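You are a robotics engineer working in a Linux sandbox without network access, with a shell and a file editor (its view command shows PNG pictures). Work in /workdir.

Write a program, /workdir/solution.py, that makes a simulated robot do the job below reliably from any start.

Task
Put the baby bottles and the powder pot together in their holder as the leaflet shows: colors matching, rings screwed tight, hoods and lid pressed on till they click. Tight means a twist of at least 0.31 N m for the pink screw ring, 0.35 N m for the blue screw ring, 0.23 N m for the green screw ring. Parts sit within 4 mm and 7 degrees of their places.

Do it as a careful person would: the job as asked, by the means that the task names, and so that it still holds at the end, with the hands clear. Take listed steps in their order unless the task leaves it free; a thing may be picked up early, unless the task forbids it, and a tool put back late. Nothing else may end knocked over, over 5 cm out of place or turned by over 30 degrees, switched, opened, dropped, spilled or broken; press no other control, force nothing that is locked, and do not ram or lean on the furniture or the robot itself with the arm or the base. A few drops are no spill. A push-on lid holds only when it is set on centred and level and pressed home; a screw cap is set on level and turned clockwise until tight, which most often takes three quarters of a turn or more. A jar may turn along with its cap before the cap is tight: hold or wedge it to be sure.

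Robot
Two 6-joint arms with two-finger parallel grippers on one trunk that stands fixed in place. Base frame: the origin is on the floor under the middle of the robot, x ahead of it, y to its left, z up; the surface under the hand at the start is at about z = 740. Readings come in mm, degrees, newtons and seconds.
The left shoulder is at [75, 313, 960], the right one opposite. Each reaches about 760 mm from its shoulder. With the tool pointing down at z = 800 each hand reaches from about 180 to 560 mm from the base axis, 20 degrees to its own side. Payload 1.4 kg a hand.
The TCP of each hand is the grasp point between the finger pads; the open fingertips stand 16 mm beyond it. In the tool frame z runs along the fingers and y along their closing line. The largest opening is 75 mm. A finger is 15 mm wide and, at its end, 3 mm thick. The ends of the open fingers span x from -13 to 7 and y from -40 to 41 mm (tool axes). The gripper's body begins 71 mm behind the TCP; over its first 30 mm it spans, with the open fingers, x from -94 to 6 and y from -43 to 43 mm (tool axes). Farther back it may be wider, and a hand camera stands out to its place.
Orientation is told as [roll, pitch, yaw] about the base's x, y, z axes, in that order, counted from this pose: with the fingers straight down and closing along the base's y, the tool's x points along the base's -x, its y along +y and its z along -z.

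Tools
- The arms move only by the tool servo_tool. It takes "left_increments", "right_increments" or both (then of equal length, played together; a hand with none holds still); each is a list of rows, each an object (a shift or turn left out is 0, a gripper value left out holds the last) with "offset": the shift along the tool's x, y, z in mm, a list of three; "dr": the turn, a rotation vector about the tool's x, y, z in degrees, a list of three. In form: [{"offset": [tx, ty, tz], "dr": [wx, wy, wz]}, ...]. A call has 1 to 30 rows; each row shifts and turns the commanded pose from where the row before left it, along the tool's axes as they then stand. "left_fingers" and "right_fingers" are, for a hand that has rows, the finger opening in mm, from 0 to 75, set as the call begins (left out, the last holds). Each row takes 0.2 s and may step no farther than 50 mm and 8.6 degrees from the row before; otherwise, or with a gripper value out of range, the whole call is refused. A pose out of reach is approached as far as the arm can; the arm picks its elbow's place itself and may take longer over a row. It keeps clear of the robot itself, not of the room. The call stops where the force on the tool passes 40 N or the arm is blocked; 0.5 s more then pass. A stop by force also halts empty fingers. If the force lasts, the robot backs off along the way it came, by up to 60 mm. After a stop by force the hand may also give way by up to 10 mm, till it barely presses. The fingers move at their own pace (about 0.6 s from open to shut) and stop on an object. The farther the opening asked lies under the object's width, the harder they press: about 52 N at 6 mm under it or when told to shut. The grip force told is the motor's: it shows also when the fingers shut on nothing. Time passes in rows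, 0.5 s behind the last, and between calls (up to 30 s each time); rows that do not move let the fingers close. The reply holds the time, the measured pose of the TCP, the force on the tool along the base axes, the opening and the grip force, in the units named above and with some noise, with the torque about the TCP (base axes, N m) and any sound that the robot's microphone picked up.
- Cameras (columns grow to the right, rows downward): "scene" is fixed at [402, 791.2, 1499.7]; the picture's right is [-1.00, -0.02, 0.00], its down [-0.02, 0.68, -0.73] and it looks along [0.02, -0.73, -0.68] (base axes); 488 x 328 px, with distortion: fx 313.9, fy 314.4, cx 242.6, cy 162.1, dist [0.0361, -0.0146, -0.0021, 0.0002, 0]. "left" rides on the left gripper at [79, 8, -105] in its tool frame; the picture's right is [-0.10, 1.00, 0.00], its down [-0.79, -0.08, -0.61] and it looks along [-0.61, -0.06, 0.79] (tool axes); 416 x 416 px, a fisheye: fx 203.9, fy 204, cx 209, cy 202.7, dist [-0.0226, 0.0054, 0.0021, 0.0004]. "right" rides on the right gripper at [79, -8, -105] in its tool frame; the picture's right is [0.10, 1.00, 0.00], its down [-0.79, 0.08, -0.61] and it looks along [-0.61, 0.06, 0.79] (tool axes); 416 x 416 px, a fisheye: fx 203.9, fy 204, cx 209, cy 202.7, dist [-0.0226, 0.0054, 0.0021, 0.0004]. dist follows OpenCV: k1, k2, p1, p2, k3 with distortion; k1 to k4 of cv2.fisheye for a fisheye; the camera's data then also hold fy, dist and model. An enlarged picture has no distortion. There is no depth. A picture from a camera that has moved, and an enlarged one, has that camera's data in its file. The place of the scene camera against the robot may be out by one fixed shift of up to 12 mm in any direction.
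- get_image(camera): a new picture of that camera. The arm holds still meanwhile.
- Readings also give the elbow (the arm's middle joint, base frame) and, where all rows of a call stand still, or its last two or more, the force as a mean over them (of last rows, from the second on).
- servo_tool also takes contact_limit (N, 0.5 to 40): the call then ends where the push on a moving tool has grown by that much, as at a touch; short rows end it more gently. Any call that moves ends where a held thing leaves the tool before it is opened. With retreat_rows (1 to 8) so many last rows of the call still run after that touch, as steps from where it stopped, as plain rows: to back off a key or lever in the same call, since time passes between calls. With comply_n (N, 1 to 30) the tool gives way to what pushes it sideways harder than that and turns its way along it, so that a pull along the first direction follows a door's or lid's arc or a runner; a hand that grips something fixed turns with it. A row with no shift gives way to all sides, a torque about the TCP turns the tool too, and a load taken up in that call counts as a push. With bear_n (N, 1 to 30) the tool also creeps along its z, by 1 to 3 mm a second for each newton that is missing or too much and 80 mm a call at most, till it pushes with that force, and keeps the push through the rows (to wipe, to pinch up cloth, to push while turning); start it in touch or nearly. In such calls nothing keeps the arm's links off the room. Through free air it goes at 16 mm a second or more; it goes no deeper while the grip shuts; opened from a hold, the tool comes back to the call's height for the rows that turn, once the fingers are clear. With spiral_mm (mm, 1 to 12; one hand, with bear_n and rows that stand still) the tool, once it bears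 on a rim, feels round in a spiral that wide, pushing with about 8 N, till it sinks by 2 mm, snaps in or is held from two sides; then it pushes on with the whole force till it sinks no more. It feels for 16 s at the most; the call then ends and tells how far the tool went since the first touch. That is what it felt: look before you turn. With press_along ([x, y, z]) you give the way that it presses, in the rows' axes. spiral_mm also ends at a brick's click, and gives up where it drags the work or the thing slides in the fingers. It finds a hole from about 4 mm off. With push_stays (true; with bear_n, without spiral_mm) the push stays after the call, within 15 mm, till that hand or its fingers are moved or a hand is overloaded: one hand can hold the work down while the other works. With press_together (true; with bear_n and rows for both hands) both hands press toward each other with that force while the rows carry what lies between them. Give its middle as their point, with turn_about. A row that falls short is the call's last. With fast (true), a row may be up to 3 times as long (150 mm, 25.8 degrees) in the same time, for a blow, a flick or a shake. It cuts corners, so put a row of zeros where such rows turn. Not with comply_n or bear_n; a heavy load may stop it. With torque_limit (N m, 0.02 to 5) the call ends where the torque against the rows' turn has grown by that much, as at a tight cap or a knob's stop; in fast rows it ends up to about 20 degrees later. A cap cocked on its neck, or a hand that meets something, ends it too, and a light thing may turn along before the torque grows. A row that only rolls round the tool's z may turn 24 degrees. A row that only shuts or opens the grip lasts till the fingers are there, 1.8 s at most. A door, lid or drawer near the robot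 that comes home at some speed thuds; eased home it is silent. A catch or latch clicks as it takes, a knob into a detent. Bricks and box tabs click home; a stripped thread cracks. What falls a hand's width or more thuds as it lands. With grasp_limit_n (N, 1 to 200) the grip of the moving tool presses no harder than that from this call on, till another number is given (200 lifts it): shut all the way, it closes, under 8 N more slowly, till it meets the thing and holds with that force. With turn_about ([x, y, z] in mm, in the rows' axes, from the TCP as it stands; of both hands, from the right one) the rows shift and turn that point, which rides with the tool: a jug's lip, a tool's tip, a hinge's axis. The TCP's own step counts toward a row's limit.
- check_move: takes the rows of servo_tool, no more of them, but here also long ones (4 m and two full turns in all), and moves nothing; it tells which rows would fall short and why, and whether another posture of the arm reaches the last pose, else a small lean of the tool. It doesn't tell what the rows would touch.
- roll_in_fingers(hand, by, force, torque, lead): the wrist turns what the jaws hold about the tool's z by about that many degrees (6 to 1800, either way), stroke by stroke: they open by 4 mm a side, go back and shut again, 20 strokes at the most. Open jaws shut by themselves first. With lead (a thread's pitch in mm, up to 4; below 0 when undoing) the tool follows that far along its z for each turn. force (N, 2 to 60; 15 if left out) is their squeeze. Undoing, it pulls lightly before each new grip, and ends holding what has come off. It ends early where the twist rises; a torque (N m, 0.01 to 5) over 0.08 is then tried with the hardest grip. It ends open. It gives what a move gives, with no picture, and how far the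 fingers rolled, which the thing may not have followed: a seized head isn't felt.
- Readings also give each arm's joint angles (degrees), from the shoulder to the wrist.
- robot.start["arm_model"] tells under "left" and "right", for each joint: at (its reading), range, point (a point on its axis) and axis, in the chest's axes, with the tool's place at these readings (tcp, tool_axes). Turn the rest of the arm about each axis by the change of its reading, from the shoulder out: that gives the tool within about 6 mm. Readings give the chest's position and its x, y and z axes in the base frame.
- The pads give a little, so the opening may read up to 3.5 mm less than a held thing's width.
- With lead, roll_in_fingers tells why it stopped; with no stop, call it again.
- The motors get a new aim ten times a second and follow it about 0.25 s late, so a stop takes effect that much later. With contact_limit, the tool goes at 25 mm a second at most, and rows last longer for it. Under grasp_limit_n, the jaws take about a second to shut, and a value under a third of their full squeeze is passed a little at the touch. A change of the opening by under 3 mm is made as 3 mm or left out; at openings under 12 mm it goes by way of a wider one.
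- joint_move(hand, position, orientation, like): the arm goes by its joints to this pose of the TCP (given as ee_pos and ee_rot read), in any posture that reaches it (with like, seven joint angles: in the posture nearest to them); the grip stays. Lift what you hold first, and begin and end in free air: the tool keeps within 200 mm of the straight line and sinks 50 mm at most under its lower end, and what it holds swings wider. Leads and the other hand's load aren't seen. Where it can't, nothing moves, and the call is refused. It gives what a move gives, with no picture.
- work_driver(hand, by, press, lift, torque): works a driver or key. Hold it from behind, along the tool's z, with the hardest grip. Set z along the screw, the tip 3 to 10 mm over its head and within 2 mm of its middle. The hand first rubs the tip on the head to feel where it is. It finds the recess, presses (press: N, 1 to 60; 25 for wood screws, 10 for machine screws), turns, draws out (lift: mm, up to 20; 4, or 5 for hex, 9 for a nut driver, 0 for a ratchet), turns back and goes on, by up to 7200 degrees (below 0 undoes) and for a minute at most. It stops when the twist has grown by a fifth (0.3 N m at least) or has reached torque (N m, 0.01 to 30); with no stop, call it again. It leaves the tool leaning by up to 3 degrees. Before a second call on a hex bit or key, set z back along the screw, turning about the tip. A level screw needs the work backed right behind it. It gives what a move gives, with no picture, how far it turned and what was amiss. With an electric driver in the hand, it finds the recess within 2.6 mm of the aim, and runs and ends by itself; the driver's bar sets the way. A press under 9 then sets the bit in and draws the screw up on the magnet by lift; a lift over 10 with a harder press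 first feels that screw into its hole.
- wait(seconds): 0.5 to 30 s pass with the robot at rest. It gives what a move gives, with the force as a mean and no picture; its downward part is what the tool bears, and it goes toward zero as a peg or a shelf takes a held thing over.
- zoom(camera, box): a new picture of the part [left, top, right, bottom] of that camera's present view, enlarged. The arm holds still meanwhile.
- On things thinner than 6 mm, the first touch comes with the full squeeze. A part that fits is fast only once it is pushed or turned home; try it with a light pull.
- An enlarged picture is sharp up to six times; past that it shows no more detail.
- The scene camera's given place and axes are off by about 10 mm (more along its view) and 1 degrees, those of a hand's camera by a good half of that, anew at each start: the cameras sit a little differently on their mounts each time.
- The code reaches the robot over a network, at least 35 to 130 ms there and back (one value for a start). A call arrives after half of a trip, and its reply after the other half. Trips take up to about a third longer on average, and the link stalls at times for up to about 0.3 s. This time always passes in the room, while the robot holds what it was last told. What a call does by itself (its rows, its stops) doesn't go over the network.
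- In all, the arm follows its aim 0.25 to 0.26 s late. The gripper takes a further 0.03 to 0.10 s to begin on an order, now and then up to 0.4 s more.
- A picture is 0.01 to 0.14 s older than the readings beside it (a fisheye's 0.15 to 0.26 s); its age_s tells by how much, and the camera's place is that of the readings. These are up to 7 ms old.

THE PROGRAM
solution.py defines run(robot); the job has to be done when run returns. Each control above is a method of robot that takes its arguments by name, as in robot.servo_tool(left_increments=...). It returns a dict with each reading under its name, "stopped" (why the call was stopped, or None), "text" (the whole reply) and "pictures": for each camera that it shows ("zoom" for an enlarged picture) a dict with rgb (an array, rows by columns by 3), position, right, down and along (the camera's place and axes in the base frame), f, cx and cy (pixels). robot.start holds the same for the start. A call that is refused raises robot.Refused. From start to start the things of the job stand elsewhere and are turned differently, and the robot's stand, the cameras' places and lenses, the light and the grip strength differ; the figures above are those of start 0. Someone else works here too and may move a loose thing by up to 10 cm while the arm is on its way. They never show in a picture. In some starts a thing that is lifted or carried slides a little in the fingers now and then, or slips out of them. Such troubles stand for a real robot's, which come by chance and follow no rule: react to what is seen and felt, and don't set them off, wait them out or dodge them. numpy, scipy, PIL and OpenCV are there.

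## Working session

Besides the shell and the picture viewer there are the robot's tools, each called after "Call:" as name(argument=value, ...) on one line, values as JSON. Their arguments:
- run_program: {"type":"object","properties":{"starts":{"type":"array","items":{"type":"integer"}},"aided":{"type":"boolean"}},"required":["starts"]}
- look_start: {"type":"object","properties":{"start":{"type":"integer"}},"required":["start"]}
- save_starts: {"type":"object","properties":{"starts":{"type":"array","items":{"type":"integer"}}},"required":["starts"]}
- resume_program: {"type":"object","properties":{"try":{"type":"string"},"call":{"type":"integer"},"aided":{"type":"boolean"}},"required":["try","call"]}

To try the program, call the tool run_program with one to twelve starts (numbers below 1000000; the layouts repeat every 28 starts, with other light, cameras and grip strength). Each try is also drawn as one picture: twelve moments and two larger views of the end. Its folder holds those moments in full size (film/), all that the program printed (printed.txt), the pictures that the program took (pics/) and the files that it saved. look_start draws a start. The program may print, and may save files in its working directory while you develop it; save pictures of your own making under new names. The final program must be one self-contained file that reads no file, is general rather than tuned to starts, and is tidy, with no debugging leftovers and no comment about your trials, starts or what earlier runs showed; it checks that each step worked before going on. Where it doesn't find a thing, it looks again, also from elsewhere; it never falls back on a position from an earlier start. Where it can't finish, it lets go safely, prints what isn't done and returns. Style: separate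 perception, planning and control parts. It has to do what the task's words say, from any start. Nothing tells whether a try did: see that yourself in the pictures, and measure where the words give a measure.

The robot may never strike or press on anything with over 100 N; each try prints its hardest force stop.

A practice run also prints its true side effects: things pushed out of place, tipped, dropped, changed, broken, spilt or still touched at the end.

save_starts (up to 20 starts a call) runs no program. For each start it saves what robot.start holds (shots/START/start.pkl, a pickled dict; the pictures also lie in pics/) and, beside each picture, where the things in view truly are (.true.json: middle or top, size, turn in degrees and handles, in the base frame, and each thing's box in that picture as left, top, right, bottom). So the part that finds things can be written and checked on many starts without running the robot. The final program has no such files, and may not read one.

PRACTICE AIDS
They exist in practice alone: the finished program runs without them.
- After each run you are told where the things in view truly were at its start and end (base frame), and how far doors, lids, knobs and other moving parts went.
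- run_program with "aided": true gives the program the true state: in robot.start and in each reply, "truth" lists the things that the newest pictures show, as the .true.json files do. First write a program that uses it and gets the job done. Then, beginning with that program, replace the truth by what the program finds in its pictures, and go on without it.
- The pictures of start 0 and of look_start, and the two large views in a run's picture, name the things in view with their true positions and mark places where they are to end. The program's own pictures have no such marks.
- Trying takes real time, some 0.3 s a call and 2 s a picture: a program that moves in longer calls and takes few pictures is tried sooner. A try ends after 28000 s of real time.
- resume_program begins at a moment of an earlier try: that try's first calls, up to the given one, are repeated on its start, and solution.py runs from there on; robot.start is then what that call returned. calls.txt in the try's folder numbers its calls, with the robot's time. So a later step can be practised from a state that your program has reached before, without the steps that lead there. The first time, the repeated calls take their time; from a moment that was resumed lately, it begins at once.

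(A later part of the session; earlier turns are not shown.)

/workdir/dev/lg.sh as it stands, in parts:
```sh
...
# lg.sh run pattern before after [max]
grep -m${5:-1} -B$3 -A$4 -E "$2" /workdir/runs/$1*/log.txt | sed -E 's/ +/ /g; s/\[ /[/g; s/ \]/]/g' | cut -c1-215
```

```bash
cd /workdir; for s in 20 2 8 3; do echo == $s; grep -E "twist|torque|TRUE" runs/035_start$s/log.txt | sed -E 's/ +/ /g; s/\[ /[/g; s/ \]/]/g; s/holder.*yaw/H/; s/ring \[[^]]*\]//' | awk '{ $1="";$2=""; printf "%s", $0; if ($0 !~ /torque/) printf "\n" }' | cut -c1-170 | head -48; done
```

```text
== 20
  TRUE before tilt 0/0 rel 56.0 H -89.0 tilt 0
  twist R blue ring@[386.4 -166.1 864.3]/0 [1. 0. -0.] 14.00
  torque 0.04 F [0.39, 0.05, 9.5] tilt 14.7  TRUE tilt 15/15 rel 57.0 H -89.0 tilt 0
  torque 0.31 F [-1.59, -0.46, 10.09] tilt 14.9  TRUE tilt 15/15 rel 61.0 H -89.0 tilt 0
  torque 0.50 F [0.79, 0.0, 11.38] tilt 15.0  TRUE tilt 15/15 rel 63.0 H -89.0 tilt 0
  torque 0.51 F [-0.8, -0.51, 11.44] tilt 15.0  TRUE tilt 15/15 rel 65.0 H -90.0 tilt 0
  torque 0.48 F [0.0, -0.69, 11.74] tilt 15.0  TRUE tilt 15/15 rel 66.0 H -91.0 tilt 0
  torque 0.57 F [-0.16, -0.97, 12.35] tilt 15.1  TRUE tilt 15/15 rel 66.0 H -91.0 tilt 0
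  twist -> True
  TRUE after tilt 0/0 rel 67.0 H -92.0 tilt 0
  TRUE before tilt 0/0 rel 46.0 H -92.0 tilt 0
  twist R green ring@[394. -247.3 864.3]/0 [1. -0. 0.] 14.00
  torque 0.44 F [-0.53, 0.78, 11.35] tilt 13.5  TRUE tilt 13/13 rel 50.0 H -92.0 tilt 0
  twist -> True
  TRUE after tilt 0/0 rel 49.0 H -92.0 tilt 0
  TRUE before tilt 0/0 rel 289.0 H -93.0 tilt 0
  twist R pink ring@[402.5 -88.7 864.3]/0 [-1. 0. -0.] 14.00
  torque 0.34 F [0.34, 0.03, 7.93] tilt 14.3  TRUE tilt 14/14 rel 289.0 H -93.0 tilt 0
  torque 0.31 F [0.75, -0.63, 7.68] tilt 14.5  TRUE tilt 14/14 rel 289.0 H -94.0 tilt 0
  torque 0.35 F [1.46, -0.04, 8.18] tilt 14.6  TRUE tilt 14/14 rel 289.0 H -97.0 tilt 0
  torque 0.37 F [0.26, -1.18, 6.59] tilt 15.0  TRUE tilt 14/14 rel 290.0 H -100.0 tilt 0
  torque 0.35 F [-0.79, -1.67, 7.2] tilt 15.0  TRUE tilt 14/14 rel 290.0 H -101.0 tilt 0
  torque 0.35 F [1.53, 0.49, 8.44] tilt 15.3  TRUE tilt 15/15 rel 290.0 H -104.0 tilt 0
  torque 0.38 F [-0.74, -1.83, 7.4] tilt 15.4  TRUE tilt 15/15 rel 290.0 H -106.0 tilt 0
  torque 0.35 F [1.71, 0.66, 8.74] tilt 15.5  TRUE tilt 15/15 rel 290.0 H -108.0 tilt 0
  torque 0.42 F [-0.09, -0.88, 7.44] tilt 15.7  TRUE tilt 15/15 rel 291.0 H -111.0 tilt 0
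  torque 0.39 F [0.49, -0.47, 7.7] tilt 15.7  TRUE tilt 15/15 rel 291.0 H -113.0 tilt 0
  torque 0.41 F [-0.18, -1.49, 6.9] tilt 15.8  TRUE tilt 15/15 rel 291.0 H -114.0 tilt 0
  torque 0.42 F [1.34, 0.15, 8.15] tilt 15.7  TRUE tilt 15/15 rel 291.0 H -116.0 tilt 0
  torque 0.40 F [1.21, -0.06, 7.82] tilt 15.9  TRUE tilt 15/15 rel 292.0 H -118.0 tilt 0
  torque 0.36 F [0.17, -0.96, 7.95] tilt 15.9  TRUE tilt 15/15 rel 291.0 H -119.0 tilt 0
  torque 0.41 F [-0.66, -1.85, 7.03] tilt 16.0  TRUE tilt 15/15 rel 291.0 H -122.0 tilt 0
  torque 0.37 F [0.12, -0.72, 8.14] tilt 16.1  TRUE tilt 15/15 rel 292.0 H -123.0 tilt 0
  twist -> False
  TRUE after tilt 0/0 rel 294.0 H -123.0 tilt 0
  TRUE before tilt 0/0 rel 294.0 H -123.0 tilt 0
  twist R pink ring@[402.5 -88.7 864.3]/0 [-1. 0. -0.] 15.00
  torque 0.04 F [-0.25, -0.35, -0.15] tilt 14.4  TRUE tilt 0/0 rel 293.0 H -123.0 tilt 0
  torque 0.02 F [-2.28, -1.65, -0.4] tilt 14.6  TRUE tilt 0/0 rel 293.0 H -123.0 tilt 0
  torque -0.01 F [0.32, 0.76, -0.11] tilt 14.6  TRUE tilt 0/0 rel 293.0 H -123.0 tilt 0
  torque 0.04 F [2.29, 2.25, -0.19] tilt 15.1  TRUE tilt 0/0 rel 293.0 H -123.0 tilt 0
  torque 0.04 F [2.85, 2.36, -0.18] tilt 15.4  TRUE tilt 0/0 rel 293.0 H -123.0 tilt 0
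  torque 0.01 F [0.21, 0.14, -0.58] tilt 15.5  TRUE tilt 0/0 rel 293.0 H -123.0 tilt 0
  torque 0.02 F [2.17, 2.07, -0.44] tilt 15.4  TRUE tilt 0/0 rel 293.0 H -123.0 tilt 0
  twist -> False
  TRUE after tilt 16/16 rel 292.0 H -124.0 tilt 0
  TRUE before tilt 15/15 rel 292.0 H -124.0 tilt 0
  twist R pink ring@[402.5 -88.7 864.3]/0 [-1. 0. -0.] 16.00
== 2
  TRUE before tilt 0/0 rel 263.0 H -41.0 tilt 0
  twist R green ring@[433. -104.3 864.3]/0 [0.6 0.8 -0.] 14.00
  torque -0.04 F [-3.27, 1.99, 6.69] tilt 12.4  TRUE tilt 12/12 rel 262.0 H -45.0 tilt 0
  torque 0.27 F [-0.12, 1.17, 6.66] tilt 12.6  TRUE tilt 12/12 rel 264.0 H -45.0 tilt 0
  torque 0.05 F [0.48, 1.2, 5.84] tilt 12.9  TRUE tilt 13/13 rel 263.0 H -45.0 tilt 0
  torque 0.29 F [0.63, 0.11, 7.31] tilt 13.5  TRUE tilt 13/13 rel 264.0 H -45.0 tilt 0
  torque 0.42 F [-0.12, 0.4, 7.65] tilt 13.4  TRUE tilt 13/13 rel 264.0 H -45.0 tilt 0
  torque 0.40 F [-0.46, 0.22, 7.54] tilt 13.4  TRUE tilt 13/13 rel 266.0 H -45.0 tilt 0
  torque 0.49 F [-0.58, -0.01, 7.81] tilt 13.4  TRUE tilt 13/13 rel 267.0 H -45.0 tilt 0
  twist -> True
  TRUE after tilt 0/0 rel 268.0 H -45.0 tilt 0
  TRUE before tilt 0/0 rel 7.0 H -45.0 tilt 0
  twist R blue ring@[381.9 -45.6 864.3]/0 [0.7 0.7 -0.] 14.00
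  torque 0.34 F [-2.81, -1.66, 7.3] tilt 13.8  TRUE tilt 14/14 rel 8.0 H -45.0 tilt 0
  torque 0.42 F [-1.82, -1.13, 7.27] tilt 13.7  TRUE tilt 13/13 rel 10.0 H -45.0 tilt 0
  torque 0.52 F [-0.54, -0.15, 7.82] tilt 13.7  TRUE tilt 13/13 rel 11.0 H -45.0 tilt 0
  torque 0.54 F [-1.01, -0.13, 7.68] tilt 13.6  TRUE tilt 13/13 rel 13.0 H -45.0 tilt 0
  torque 0.63 F [-1.44, 0.06, 7.15] tilt 13.5  TRUE tilt 13/13 rel 13.0 H -45.0 tilt 0
  twist -> True
  TRUE after tilt 0/0 rel 13.0 H -45.0 tilt 0
  TRUE before tilt 0/0 rel 315.0 H -45.0 tilt 0
  twist R pink ring@[325.8 11. 864.3]/0 [-0.7 -0.7 0.] 14.00
  torque 0.14 F [1.43, -1.96, 9.57] tilt 13.6  TRUE tilt 13/12 rel 316.0 H -47.0 tilt 2
  torque 0.13 F [0.89, -2.52, 10.08] tilt 14.0  TRUE tilt 13/13 rel 317.0 H -51.0 tilt 2
  torque 0.11 F [1.02, -1.68, 10.06] tilt 14.3  TRUE tilt 13/13 rel 317.0 H -55.0 tilt 2
  torque 0.07 F [0.41, -3.03, 8.83] tilt 14.5  TRUE tilt 13/13 rel 317.0 H -60.0 tilt 2
  torque 0.11 F [1.27, -1.53, 9.61] tilt 14.5  TRUE tilt 13/13 rel 318.0 H -65.0 tilt 1
  torque 0.01 F [0.65, -2.35, 10.03] tilt 14.6  TRUE tilt 13/13 rel 317.0 H -69.0 tilt 0
  torque 0.03 F [-0.28, -1.14, 10.78] tilt 14.8  TRUE tilt 13/13 rel 319.0 H -71.0 tilt 0
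  twist -> False
  TRUE after tilt 0/0 rel 319.0 H -71.0 tilt 0
  TRUE before tilt 0/0 rel 319.0 H -71.0 tilt 0
  twist R pink ring@[325.8 11. 864.3]/0 [-0.7 -0.7 0.] 15.00
  torque 0.20 F [-0.61, -2.21, 8.36] tilt 15.0  TRUE tilt 14/14 rel 318.0 H -71.0 tilt 0
  torque 0.36 F [0.62, -1.85, 7.99] tilt 15.4  TRUE tilt 15/15 rel 318.0 H -72.0 tilt 0
  torque 0.35 F [0.98, -1.06, 8.73] tilt 15.7  TRUE tilt 15/15 rel 319.0 H -74.0 tilt 0
  torque 0.36 F [0.75, -1.93, 7.62] tilt 15.9  TRUE tilt 15/15 rel 320.0 H -76.0 tilt 0
  torque 0.38 F [0.74, -1.36, 8.74] tilt 16.2  TRUE tilt 16/16 rel 320.0 H -78.0 tilt 0
  torque 0.39 F [0.93, -1.9, 8.74] tilt 16.3  TRUE tilt 16/16 rel 320.0 H -80.0 tilt 0
  torque 0.41 F [1.12, -0.46, 9.94] tilt 16.3  TRUE tilt 16/16 rel 321.0 H -81.0 tilt 0
  torque 0.44 F [1.34, -1.02, 9.58] tilt 16.6  TRUE tilt 16/16 rel 322.0 H -83.0 tilt 0
  torque 0.40 F [0.45, -2.23, 9.15] tilt 16.7  TRUE tilt 16/16 rel 321.0 H -84.0 tilt 0
  torque 0.46 F [1.39, -0.68, 11.09] tilt 16.6  TRUE tilt 16/16 rel 322.0 H -86.0 tilt 0
  torque 0.44 F [0.85, -0.92, 9.8] tilt 16.7  TRUE tilt 16/16 rel 322.0 H -87.0 tilt 0
  torque 0.39 F [0.61, -1.67, 9.59] tilt 16.8  TRUE tilt 16/16 rel 322.0 H -89.0 tilt 0
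  torque 0.47 F [1.56, 0.51, 10.43] tilt 16.8  TRUE tilt 16/16 rel 323.0 H -90.0 tilt 0
  torque 0.46 F [0.7, -0.53, 10.11] tilt 16.8  TRUE tilt 16/16 rel 324.0 H -91.0 tilt 0
  torque 0.49 F [1.13, -1.21, 9.99] tilt 16.9  TRUE tilt 16/16 rel 324.0 H -93.0 tilt 0
== 8
  TRUE before tilt 0/0 rel 68.0 H -88.0 tilt 0
  twist R pink ring@[396.1 -10.6 864.3]/0 [-1. -0. 0.] 14.00
  torque 0.23 F [-1.68, -3.12, 6.17] tilt 13.5  TRUE tilt 14/13 rel 67.0 H -92.0 tilt 1
  torque 0.18 F [-1.5, -3.02, 6.39] tilt 13.8  TRUE tilt 14/14 rel 67.0 H -97.0 tilt 2
  torque 0.18 F [-2.72, -4.58, 5.05] tilt 14.1  TRUE tilt 14/14 rel 67.0 H -103.0 tilt 2
  torque 0.20 F [-3.7, -4.91, 5.46] tilt 14.4  TRUE tilt 14/14 rel 67.0 H -107.0 tilt 2
  torque 0.15 F [-2.8, -3.43, 6.39] tilt 14.6  TRUE tilt 15/15 rel 67.0 H -112.0 tilt 2
  torque 0.21 F [-2.45, -2.6, 7.12] tilt 14.9  TRUE tilt 15/15 rel 67.0 H -118.0 tilt 2
  torque 0.16 F [-4.95, -5.4, 5.86] tilt 15.3  TRUE tilt 15/15 rel 67.0 H -124.0 tilt 2
  torque 0.16 F [-4.07, -3.97, 6.29] tilt 15.5  TRUE tilt 16/16 rel 67.0 H -129.0 tilt 3
  twist -> False
  TRUE after tilt 0/0 rel 69.0 H -130.0 tilt 0
  TRUE before tilt 0/0 rel 69.0 H -130.0 tilt 0
  twist R pink ring@[396.1 -10.6 864.3]/0 [-1. -0. 0.] 15.00
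  torque 0.27 F [-3.19, -4.29, 0.85] tilt 14.5  TRUE tilt 12/12 rel 68.0 H -131.0 tilt 2
  torque 0.22 F [-1.96, -3.51, 1.48] tilt 14.9  TRUE tilt 13/13 rel 68.0 H -134.0 tilt 2
  torque 0.18 F [-2.37, -3.51, 1.53] tilt 15.2  TRUE tilt 13/13 rel 67.0 H -138.0 tilt 3
  torque 0.04 F [-0.49, -1.76, 0.9] tilt 14.5  TRUE tilt 1/1 rel 68.0 H -141.0 tilt 1
  twist -> False
  TRUE after tilt 1/1 rel 68.0 H -141.0 tilt 1
  TRUE before tilt 1/1 rel 68.0 H -141.0 tilt 1
  twist R pink ring@[396.1 -10.6 864.3]/0 [-1. -0. 0.] 16.00
  torque 0.03 F [-0.42, -0.84, -0.15] tilt 14.7  TRUE tilt 1/1 rel 68.0 H -141.0 tilt 1
  torque 0.04 F [-1.1, -1.4, 0.01] tilt 14.6  TRUE tilt 1/1 rel 68.0 H -141.0 tilt 1
  torque 0.01 F [-1.93, -2.11, -0.36] tilt 14.7  TRUE tilt 1/1 rel 68.0 H -141.0 tilt 1
  torque 0.05 F [-1.2, -2.07, -0.75] tilt 14.8  TRUE tilt 1/1 rel 68.0 H -141.0 tilt 1
  torque -0.00 F [-0.33, -0.05, 0.15] tilt 14.4  TRUE tilt 1/1 rel 68.0 H -141.0 tilt 1
  torque 0.00 F [-0.31, -0.17, -0.02] tilt 14.9  TRUE tilt 1/1 rel 68.0 H -141.0 tilt 1
  torque 0.01 F [-2.58, -3.06, -0.57] tilt 14.8  TRUE tilt 1/1 rel 68.0 H -141.0 tilt 1
  twist -> False
  TRUE after tilt 1/1 rel 69.0 H -141.0 tilt 1
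  TRUE before tilt 1/1 rel 69.0 H -141.0 tilt 1
  twist R pink ring@[396.1 -10.6 864.3]/0 [-1. -0. 0.] 17.00
  torque 0.01 F [-2.33, -2.91, -0.3] tilt 15.6  TRUE tilt 1/1 rel 69.0 H -141.0 tilt 1
  torque -0.04 F [-0.41, -0.88, -0.07] tilt 15.8  TRUE tilt 1/1 rel 69.0 H -141.0 tilt 1
  torque 0.04 F [0.63, 0.79, 0.16] tilt 15.7  TRUE tilt 1/1 rel 69.0 H -141.0 tilt 1
  torque 0.02 F [-2.08, -2.68, 0.01] tilt 15.8  TRUE tilt 1/1 rel 69.0 H -141.0 tilt 1
  torque 0.01 F [-1.88, -2.78, -0.36] tilt 15.9  TRUE tilt 1/1 rel 69.0 H -141.0 tilt 1
  torque 0.04 F [-1.99, -3.11, -0.43] tilt 15.9  TRUE tilt 1/1 rel 69.0 H -141.0 tilt 1
  torque -0.01 F [-0.63, -1.06, 0.08] tilt 15.9  TRUE tilt 1/1 rel 69.0 H -141.0 tilt 1
  twist -> False
  TRUE after tilt 1/1 rel 69.0 H -141.0 tilt 1
== 3
  TRUE before tilt 0/0 rel 64.0 H -90.0 tilt 0
  twist R green ring@[302.8 -41.6 864.3]/0 [1. -0. 0.] 14.00
  torque 0.11 F [0.87, 0.91, 11.2] tilt 14.9  TRUE tilt 13/13 rel 64.0 H -91.0 tilt 0
  torque 0.13 F [0.95, -0.53, 10.95] tilt 15.3  TRUE tilt 14/14 rel 63.0 H -91.0 tilt 0
  torque 0.30 F [0.62, -1.55, 10.51] tilt 15.4  TRUE tilt 14/14 rel 66.0 H -91.0 tilt 0
  torque 0.36 F [0.42, -1.36, 11.68] tilt 15.4  TRUE tilt 14/14 rel 67.0 H -91.0 tilt 0
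  torque 0.37 F [0.9, -1.21, 12.27] tilt 15.3  TRUE tilt 14/14 rel 68.0 H -92.0 tilt 0
  torque 0.47 F [0.33, -1.74, 12.33] tilt 15.2  TRUE tilt 14/14 rel 69.0 H -93.0 tilt 0
  twist -> True
  TRUE after tilt 0/0 rel 70.0 H -93.0 tilt 0
  TRUE before tilt 0/0 rel 321.0 H -93.0 tilt 0
  twist L pink ring@[321.2 115.7 864.3]/0 [1. -0.1 0.] 14.00
  torque -0.01 F [-1.2, 2.22, 8.13] tilt 13.5  TRUE tilt 13/13 rel 323.0 H -93.0 tilt 0
  torque 0.14 F [-1.06, 0.04, 8.02] tilt 13.9  TRUE tilt 13/13 rel 322.0 H -94.0 tilt 0
  torque 0.29 F [-1.55, 1.11, 9.2] tilt 13.8  TRUE tilt 13/13 rel 326.0 H -94.0 tilt 0
  torque 0.34 F [-1.08, 0.54, 9.25] tilt 13.7  TRUE tilt 13/13 rel 327.0 H -94.0 tilt 0
  torque 0.36 F [-0.87, 1.23, 8.97] tilt 13.5  TRUE tilt 13/13 rel 329.0 H -95.0 tilt 0
  torque 0.40 F [0.17, 1.19, 8.43] tilt 13.5  TRUE tilt 13/13 rel 330.0 H -96.0 tilt 0
  torque 0.41 F [0.53, 1.09, 9.1] tilt 13.5  TRUE tilt 13/13 rel 330.0 H -97.0 tilt 0
  torque 0.48 F [0.42, 0.72, 8.89] tilt 13.5  TRUE tilt 13/13 rel 331.0 H -97.0 tilt 0
  torque 0.42 F [0.45, 1.24, 9.15] tilt 13.4  TRUE tilt 13/13 rel 332.0 H -98.0 tilt 0
  torque 0.39 F [1.13, 1.23, 8.47] tilt 13.3  TRUE tilt 13/13 rel 332.0 H -99.0 tilt 0
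  torque 0.49 F [1.21, 1.8, 8.76] tilt 13.1  TRUE tilt 13/12 rel 333.0 H -99.0 tilt 0
  torque 0.46 F [1.65, 1.19, 9.3] tilt 13.1  TRUE tilt 12/12 rel 334.0 H -100.0 tilt 0
  torque 0.53 F [1.52, 1.3, 9.36] tilt 13.0  TRUE tilt 12/12 rel 334.0 H -100.0 tilt 0
  twist -> True
  TRUE after tilt 0/0 rel 333.0 H -100.0 tilt 0
```

```bash
cd /workdir && cat exp/e5.py exp/e6.py exp/p4.py | cut -c1-220; for r in 019 020 021 022; do echo == $r; cat runs/${r}_*/printed.txt | sed -E 's/ +/ /g' | cut -c1-150 | head -24; done
```

```text
def run(robot):
    b=Bot(robot)
    for h in SIDE:
        s=SIDE[h]
        p=np.array([330,330*s,930.]); R=tool(0,-10)
        b.gj(h,ik(h,p,R))
        for w in (75,50,25,0):
            b.servo(h,[{}]*4,w)
            b.image(h,'w%d'%w)
            r=robot.zoom(camera=h,box=[110,140,310,340]); b.note('',r); b.keep('z%d'%w,h,r['pictures']['zoom'])
        b.servo(h,[{}]*2,75)
    h='right'; q=ik(h,*b.cmd[h])
    for j in range(6):
        out=[]
        for d in [.3]*8+[-.3]*10+[.1]*16:
            q=q+np.eye(6)[j]*d
            b.servo(h,rows_to(*b.cmd[h],*fk(h,q),n=1))
            qr=ik(h,*pose(b.r,h)); out.append(np.r_[q[j],qr[j],qr-q])
        print('joint',j+1); print(np.array(out))
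    b.save()

import pickle
np.set_printoptions(precision=2,suppress=True,linewidth=200)
# azimuth, reach of the TCP, height, lean of the wrist, roll
SURVEY=[(0,260,1000,8,0),(20,250,1000,8,70),(35,300,1015,14,0),(22,470,1025,24,-70),(15,470,1025,24,80),(0,460,1025,20,0),(-15,470,1025,24,-80),(-22,470,1025,24,70),(-35,300,1015,14,0),(-20,250,1000,8,-70)]
def spose(h,az,r,z,lean,roll):
    R=tool_rotation(az,lean)@about(2,roll); p=flat(arm_base(h))+r*direction(az)+z*Z
    return inverse_kinematics(h,pose(p,R))
def run(robot):
    b=Body(robot); L=[]
    def keep(h,tag,pic):
        a=b.arms[h]; L.append(dict(h=h,tag=tag,pic=pic,q=a.q,slack=a.slack,w=a.opening,aim=a.aim))
    for h in SIDE: keep(h,'start',robot.start['pictures'][h])
    for i,v in enumerate(SURVEY):
        Q={h:spose(h,*v) for h in SIDE}
        st=b.move({h:[Q[h]] for h in SIDE})
        if st: print(st)
        if i==0:
            for w in (75,24):
                b.play({h:b.arms[h].command[None].repeat(3,0) for h in SIDE},left_fingers=w,right_fingers=w)
                for h in SIDE: keep(h,'finger',b.call('zoom',camera=h,box=[95,115,325,345])['pictures']['zoom'])
            b.play({h:b.arms[h].command[None].repeat(2,0) for h in SIDE},left_fingers=4,right_fingers=4)
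        for h in SIDE: keep(h,'survey',b.call('get_image',camera=h)['pictures'][h]); L[-1]['goal']=Q[h]
    pickle.dump(L,open('log.pkl','wb'))
def run(robot):
    e=Exp(robot,20); h='right'; a=e.b.arms[h]; e.resync(h)
    H=np.array([334,-226,757.]); W=H+direction(-83)*(-40); W[2]=770
    T=e.down(h,W,7); e.go(h,shifted(T,120*Z),right_fingers=73); e.line(h,shifted(T,50*Z)); e.pic(h,'wells'); e.line(h,T,10); e.show(h,'at'); e.fingers(h,0,6,grasp_limit_n=60); e.show(h,'shut')
    e.line(h,shifted(T,70*Z),15); e.hold(h,3); e.show(h,'lifted'); e.truth('holder'); e.pic(h,'holder')
    T2=e.down(h,W+[70,0,0],-30); e.line(h,shifted(T2,70*Z),15); e.truth('holder'); e.line(h,shifted(T2,-2*Z),8); e.hold(h,4,bear_n=4); e.show(h,'down'); e.resync(h); e.fingers(h,73); e.line(h,shifted(T2,70*Z))
    e.truth('holder')
    T=e.down(h,T2[:3,3],-120); e.go(h,shifted(T,90*Z)); e.line(h,T,10); e.show(h,'at'); e.fingers(h,0,6,grasp_limit_n=60); e.show(h,'shut')
    e.line(h,shifted(T,70*Z),15); e.hold(h,3); e.show(h,'lifted'); e.truth('holder'); e.pic(h,'holder')
    e.line(h,shifted(T,-2*Z),8); e.hold(h,4,bear_n=4); e.show(h,'down'); e.resync(h); e.fingers(h,73); e.line(h,shifted(T,70*Z))
== 019
gauge [-3.84 -2.39 0. ]
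 resync [-0.06 -0.05 0.01 -0.06 -0.12 -0.08] 252.1
 look ring on q 0.77 [ 402.7 -162.1 868.4] [-0. -0. 1.] moved [-1.3 0.9 4.1]
 * blue screw ring [404.0, -163.0, 860.0] yaw 142.0 tilt 0
 look hood q 0.37 [269.8 15.1 770.1] [0. 0. 1.] moved [3.8 3.1 0.1]
at hood t=259.8 [268.8 15.7 779.6] z [-0. -0. -1.] F [-1.1, -1.0, 1.1] M [-0.02, 0.01, -0.01] w 71.7 0.0 None None
shut t=262.3 [268.5 14.4 777. ] z [-0. -0. -1.] F [-0.5, -0.04, 0.62] M [0.01, -0.03, -0.01] w 44.5 44.1 None None
 look hood held q 0.29 [269.9 13.3 949.6] [-0.03 0.05 1. ] moved [ 0.3 -1.9 0.2]
[[-0.97 0.25 0.05 -3.38]
 [ 0.25 0.97 0.03 -1.8 ]
 [-0.04 0.04 -1. 36.62]
 [ 0. 0. 0. 1. ]]
 * blue bottle hood [268.0, 14.0, 943.0] yaw -118.0 tilt 2
hood down t=271.1 [ 402.4 -161.1 912.2] z [-0. -0. -1.] F [0.9, 1.2, 0.3] M [0.0, 0.01, -0.01] w 50.2 59.5 None None
[ 406.09 -161.58 875.61]
 * blue screw ring [404.0, -163.0, 860.0] yaw 142.0 tilt 0
 * blue bottle hood [401.0, -161.0, 900.0] yaw -81.0 tilt 2
bear5 t=273.3 [ 404.1 -161.2 899.2] z [ 0.01 -0. -1. ] F [1.44, 0.56, 1.69] M [0.02, 0.06, 0.0] w 50.2 59.0 None None
 * blue bottle hood [403.0, -162.0, 887.0] yaw -81.0 tilt 2
bear10 t=275.6 [ 404.1 -161.1 897.5] z [ 0.02 0. -1. ] F [2.16, 1.14, 8.33] M [0.08, 0.14, -0.02] w 50.2 59.1 None None
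 * blue bottle hood [403.0, -162.0, 885.0] yaw -81.0 tilt 2
bear15 t=277.8 [ 402.7 -160.9 896.6] z [ 0.02 0.01 -1. ] F [2.13, 0.68, 12.89] M [0.09, 0.26, 0.01] w 50.2 58.9 None None
 * blue bottle hood [401.0, -161.0, 885.0] yaw -81.0 tilt 2
bear20 t=280.0 [ 401.7 -161.2 896.1] z [ 0.02 0.01 -1. ] F [1.89, 0.64, 17.58] M [0.03, 0.32, 0.01] w 50.2 58.9 None None
== 020
gauge [-3.84 -2.39 0. ]
 resync [-0.07 -0.07 0. -0.04 -0.11 -0.09] 252.1
 look ring on q 0.78 [ 402.7 -162.2 868.4] [-0. -0. 1.] moved [-1.3 0.8 4.1]
 * blue screw ring [404.0, -163.0, 860.0] yaw 142.0 tilt 0
 look hood q 0.44 [267.9 14.6 771.4] [-0. -0. 1.] moved [1.9 2.6 1.4]
at hood t=260.0 [267.1 15.3 779.6] z [-0.01 0. -1. ] F [-0.8, -0.9, 1.1] M [-0.03, 0.02, 0.02] w 71.7 0.0 {}
shut t=262.6 [266.8 14.6 778.1] z [-0. -0. -1.] F [0.24, 0.16, 1.62] M [0.01, 0.0, 0.02] w 44.2 43.3 {}
 look hood held q 0.36 [268.5 13.9 949.5] [-0.03 -0.03 1. ] moved [ 0.5 -0.8 -0.2]
[[-0.97 0.26 0.03 -2.83]
 [ 0.26 0.97 -0.04 0.7 ]
 [-0.04 -0.03 -1. 36.76]
 [ 0. 0. 0. 1. ]]
 * blue bottle hood [269.0, 13.0, 941.0] yaw -116.0 tilt 1
hood down t=271.3 [ 402.8 -161.8 913.6] z [ 0. 0. -1.] F [-0.6, 0.0, 0.5] M [-0.01, 0.04, -0.01] w 49.9 59.0 {}
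[ 405.21 -160.07 876.8 ]
 * blue screw ring [404.0, -163.0, 860.0] yaw 142.0 tilt 0
 * blue bottle hood [403.0, -161.0, 899.0] yaw -79.0 tilt 0
bear5 t=273.6 [ 403.5 -162. 901. ] z [ 0.01 -0. -1. ] F [0.93, 0.49, 1.89] M [0.0, 0.02, -0.03] w 49.9 59.0 {}
 * blue bottle hood [404.0, -162.0, 886.0] yaw -79.0 tilt 1
bear10 t=275.8 [ 403.4 -162.1 899.7] z [ 0.01 0. -1. ] F [1.25, 0.69, 8.81] M [-0.01, 0.06, -0.03] w 49.9 59.4 {}
 * blue bottle hood [403.0, -162.0, 886.0] yaw -80.0 tilt 1
bear15 t=278.0 [ 402.4 -162.5 898.2] z [ 0.01 0. -1. ] F [2.23, 0.88, 13.41] M [-0.01, 0.22, -0.03] w 49.9 59.3 {'heard': 'snap'}
 * blue bottle hood [403.0, -163.0, 885.0] yaw -80.0 tilt 1
bear20 t=280.2 [ 402. -162.7 897.6] z [ 0.01 0. -1. ] F [2.29, 0.98, 18.06] M [-0.02, 0.34, -0.01] w 49.9 59.3 {}
== 021
gauge [-3.84 -2.39 0. ]
[400, -200, 900] 3 0 [-0.24 -0.02 -0.01 0.29 -0.07 -0.1 ] tcp [-0.5 -2.4 0.8]
[400, -200, 900] 3 1 [ 0.2 0.01 -0.32 0.25 0.09 0.22] tcp [0.4 0.4 1.6]
[400, -200, 900] 3 2 [ 0.12 -0.26 0.29 -0.37 -0.01 0.13] tcp [0.3 0.1 0.6]
[400, -200, 900] 3 3 [ 0.12 0.23 -0.16 -0.11 0.12 -0.17] tcp [ 1.1 -0.3 -0.5]
[400, -200, 900] 6 0 [ 0.01 0.26 -0.12 0.21 0.11 0.03] tcp [-0.3 -1.2 -0.5]
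[400, -200, 900] 6 1 [ 0.11 0.07 0.3 -0.09 0.01 0.23] tcp [-1.1 -0.4 -1.1]
[400, -200, 900] 6 2 [ 0.06 -0.39 0.27 -0.25 0.06 0.1 ] tcp [ 0.2 -0.5 1.5]
[400, -200, 900] 6 3 [ 0.06 -0.17 -0.07 0.22 -0.06 0.1 ] tcp [-0.4 -0.4 1.8]
[560, -100, 900] 3 0 [ 0. -0.45 0.23 -0. 0.14 -0.02] tcp [ 0.1 -1.8 3.1]
[560, -100, 900] 3 1 [ 0.05 0.23 0.04 -0.17 0.01 0.16] tcp [ 0.5 -0.7 -1.5]
[560, -100, 900] 3 2 [-0.14 0.25 0.18 -0.4 -0.28 0.08] tcp [ 1.1 -1.5 -2.1]
[560, -100, 900] 3 3 [-0.01 0.24 -0.4 0.2 0.02 -0.17] tcp [ 1.4 -1.2 0.4]
[560, -100, 900] 6 0 [ 0.07 -0.02 -0.04 0.28 0.21 0.04] tcp [-0.4 -1.5 0.4]
[560, -100, 900] 6 1 [ 0.03 0.03 0.07 -0.11 0.1 0.07] tcp [ 0.6 -1.2 -0. ]
[560, -100, 900] 6 2 [-0.01 0.09 0. -0.07 -0.49 -0.22] tcp [ 0.2 -0.1 -0.1]
[560, -100, 900] 6 3 [ 0.01 0.09 0.21 -0.19 -0.1 0.06] tcp [ 0. -1. -1.2]
[300, -100, 860] 3 0 [ 0.24 -0.02 0.07 0.12 0.1 0.47] tcp [-0.8 0. 0.2]
[300, -100, 860] 3 1 [-0.04 0.37 -0.09 -0.18 -0.14 -0.41] tcp [ 0.8 -0.3 -1.1]
[300, -100, 860] 3 2 [-0.31 -0.09 -0.27 0.09 -0.22 -0.4 ] tcp [ 2.2 -0.8 2. ]
[300, -100, 860] 3 3 [-0.15 -0.48 0.5 -0.37 0.04 0.08] tcp [ 0.5 -1.6 0.8]
[300, -100, 860] 6 0 [ 0.05 -0.01 0.09 0.02 0.01 -0.22] tcp [-0.3 -0.9 0.1]
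[300, -100, 860] 6 1 [-0.16 0.17 -0.31 0.43 -0.1 -0.08] tcp [ 0.6 -1.2 0.9]
[300, -100, 860] 6 2 [ 0.06 -0.11 0.02 0.08 0.04 -0.31] tcp [-0. -0.8 0.8]
== 022
gauge [-3.84 -2.39 0. ]
 resync [-0.15 0.1 0.04 -0.19 0.12 -0.02] 105.6
at t=111.7 [ 328.6 -185.7 769. ] z [-0. -0. -1.] F [1.1, 0.1, 0.0] M [-0.01, 0.03, 0.02] w 74.9 0.1 {}
shut t=113.7 [ 328.1 -185.6 768.5] z [-0. -0. -1.] F [-0.43, -0.61, 1.84] M [0.01, -0.12, 0.07] w 63.7 59.0 {}
lifted t=116.8 [ 328.4 -186. 834.1] z [-0.01 -0. -1. ] F [0.06, 0.37, -4.11] M [0.13, -0.01, 0.01] w 63.7 59.5 {}
 * bottle holder [336.0, -226.0, 822.0] yaw -83.0 tilt 0
 * bottle holder [380.0, -223.0, 822.0] yaw -119.0 tilt 0
down t=125.0 [ 393.2 -191. 777.6] z [-0.03 -0.03 -1. ] F [1.28, 0.99, 5.04] M [-0.54, 0.36, 0.08] w 63.7 58.8 {}
 resync [-0.06 -0.09 -0.04 0.29 0.1 -0.08] 125.8
 * bottle holder [372.0, -228.0, 768.0] yaw -119.0 tilt 4
Traceback (most recent call last):
 File "solution.py", line 1136, in run
 T=e.down(h,T2[:3,3],-120); e.go(h,shifted(T,90*Z)); e.line(h,T,10); e.show(h,'at'); e.fingers(h,0,6,grasp_limit_n=60); e.show(h,'shut')
 ~~~~^^^^^^^^^^^^^^^^^^^
 File "solution.py", line 1064, in go
 a=s.b.arms[h]; q=a.model.joints(T); assert joint_room(q)>-1,(q,T)
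 ^^^^^^^^^^^^^^^^
AssertionError: (array([ 13.86, 16.75, 113.87, 48.58, 89.77, 133.53]), array([[ 0.5 , 0.87, 0. , 399.13],
 [ 0.87, -0.5 , 0. , -186.3 ],
 [ 0. , 0. , -1. , 860. ],
```

```bash
cd /workdir && grep -l -i "wedge\|tilt" runs/0{0,1}*/printed.txt | tr '\n' ' '; for r in 012 013 014 015 016 017 018; do echo "== $r"; tail -32 runs/${r}_*/solution.py | awk '/^def run/{p=1} p' | cut -c1-260 | tail -14; done 2>/dev/null | head -70
```

```text
runs/005_start20/printed.txt runs/007_start20/printed.txt runs/012_start20/printed.txt runs/013_start20/printed.txt runs/014_start20/printed.txt runs/017_start20/printed.txt runs/018_start20/printed.txt runs/019_start20/printed.txt == 012
    st=e.line(h,shifted(a.tool,-40*Z),5,contact_limit=6); e.show(h,'down'); print(e.b.reply['text'])
    e.tell(e.pic(h,'bottle in'),'blue baby','holder')
    e.hold(h,10,bear_n=12); e.show(h,'bear'); print(e.b.reply['text'])
    e.tell(e.pic(h,'bottle borne'),'blue baby','holder')
    e.hold(h,3); e.show(h,'still')
    e.resync(h); e.show(h,'resync')
    # does it turn in the well?
    r=e.b.call('servo_tool',right_increments=[{'dr':[0,0,5]}]*6,torque_limit=0.5); e.show(h,'twist'); print(r['text'])
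    e.tell(e.pic(h,'twisted'),'blue baby','holder')
    r=e.b.call('servo_tool',right_increments=[{'dr':[0,0,0]}]*8+[{'dr':[0,0,5]}]*6,torque_limit=0.5,bear_n=25); e.show(h,'twist25'); print(r['text'])
    e.tell(e.pic(h,'twisted2'),'blue baby','holder')
    e.resync(h)
    e.fingers(h,60); e.line(h,shifted(a.tool,70*Z)); e.show(h,'up')
    e.tell(e.pic(h,'after'),'blue baby','holder')
== 013
== 014
def run(robot):
    print({k:v for k,v in robot.start.items() if k not in('pictures','truth','arm_model','text')})
    e=Exp(robot,20); h='right'; a=e.b.arms[h]
    for k in range(3):
        r=e.b.call('servo_tool',right_increments=[{'dr':[0,0,10]}]*4,bear_n=6,torque_limit=0.5); e.show(h,'turn'); e.truth('blue screw','blue baby','holder')
    print(r['text'])
    for k in range(3):
        r=e.b.call('roll_in_fingers',hand=h,by=120,force=25,torque=0.45,lead=3); e.show(h,'roll'); print([l for l in r['text'].split('\n') if not l.startswith(('left','right_','chest'))],[k for k in r if not k.startswith(('left_','right_','chest'))]); e.truth(
== 015
def run(robot):
    e=Exp(robot,20); h='right'; a=e.b.arms[h]; W=np.array([392,-162.5,872.])
    def yaws():
        T=e.b.call('get_image',camera='scene')['truth']; d={t['name']:t for t in T}
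        r,b,H=d.get('blue screw ring'),d.get('blue baby bottle'),d['bottle holder']
        if r and b: print('      ring',r['centre'],r['yaw'],r['tilt'],'bottle',b['yaw'],b['tilt'],'rel',(b['yaw']-r['yaw'])%360,'holder',H['centre'],H['yaw'])
    yaws()
    for s in range(3):
        e.resync(h); e.fingers(h,66)
        yaw0=heading(W-arm_base(h))
        Ts=np.array([e.down(h,W,y) for y in np.linspace(heading(-a.tool[:3,0]),yaw0+95,12)])
        e.b.move({h:a.model.joints(Ts)},48); e.fingers(h,0,5,grasp_limit_n=40); e.show(h,'grip')
        for k in range(4):
            r=e.b.call('servo_tool',right_increments=[{'dr':[0,0,0]}]*(3*(k==0))+[{'dr':[0,0,11.5]}]*4,bear_n=10,torque_limit=0.5); e.show(h,'turn'); yaws()
== 016
def run(robot):
    e=Exp(robot,20); h='right'; a=e.b.arms[h]; W=np.array([392,-162.5,870.])
    for s in range(2):
        e.regrip(h,W,95,60)
        e.hold(h,10,bear_n=25); e.show(h,'press')
        for k in range(8):
            r=e.b.call('servo_tool',right_increments=[{'dr':[0,0,5.75]}]*4,bear_n=25); e.show(h,'turn'); e.yaws()
== 017
def run(robot):
    e=Exp(robot,20); h='right'; a=e.b.arms[h]; W=np.array([392,-163,869.])
    for tilt,press in((8,12),(13,15)):
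        e.regrip(h,W,45,60)
        e.hold(h,6,bear_n=press); e.show(h,'press')
        foot=np.array([392,-163,748.]); Rw=turn(tilt*X); T0=a.command
        a.command=read_pose(e.b.reply,h)
        e.b.play({h:blend(a.command,turned(a.command,Rw,foot),np.linspace(0,1,6)[1:])},bear_n=press); e.show(h,'wedge'); e.yaws()
        for k in range(4):
            r=e.b.call('servo_tool',right_increments=[{'dr':[0,0,4]}]*4,bear_n=press); e.show(h,'turn'); e.yaws()
        e.fingers(h,66); e.resync(h); e.line(h,e.down(h,W,heading(-a.tool[:3,0])),10)
== 018
    ring=Part('ring','blue',pose([404,-163,849.3])); ring.pose=e.look(h,ring,'ring on',2,(5,5,3)); e.truth('blue screw')
    W=ring.pose[:3,3].copy()
    r=e.part('hood','blue'); r.pose=pose(flat(e.at('blue bottle hood'))+740*Z)
    T=e.down(h,r.pose[:3,3]+37*Z); e.go(h,shifted(T,180*Z),right_fingers=72); e.line(h,shifted(T,60*Z)); r.pose=e.look(h,r,'hood')
    T=e.down(h,flat(r.pose[:3,3])+779*Z); e.line(h,T,15); e.show(h,'at hood')
    e.fingers(h,0,6,grasp_limit_n=50); e.show(h,'shut'); G=inverse(a.tool)@r.pose
    e.line(h,shifted(T,180*Z)); r.pose=a.tool@G; r.pose=e.look(h,r,'hood held',4,(2,2,2)); G=inverse(a.tool)@r.pose; print(G); e.truth('blue bottle hood')
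    P=e.down(h,W+(13.3+G[2,3])*Z); e.go(h,shifted(P,55*Z)); e.line(h,shifted(P,20*Z),10); e.pic(h,'hood near',[110,60,310,260])
    e.line(h,shifted(P,9*Z),5); e.show(h,'hood down'); print(apply(a.tool@G,[0,0,0])); e.truth('blue screw','blue bottle hood')
```

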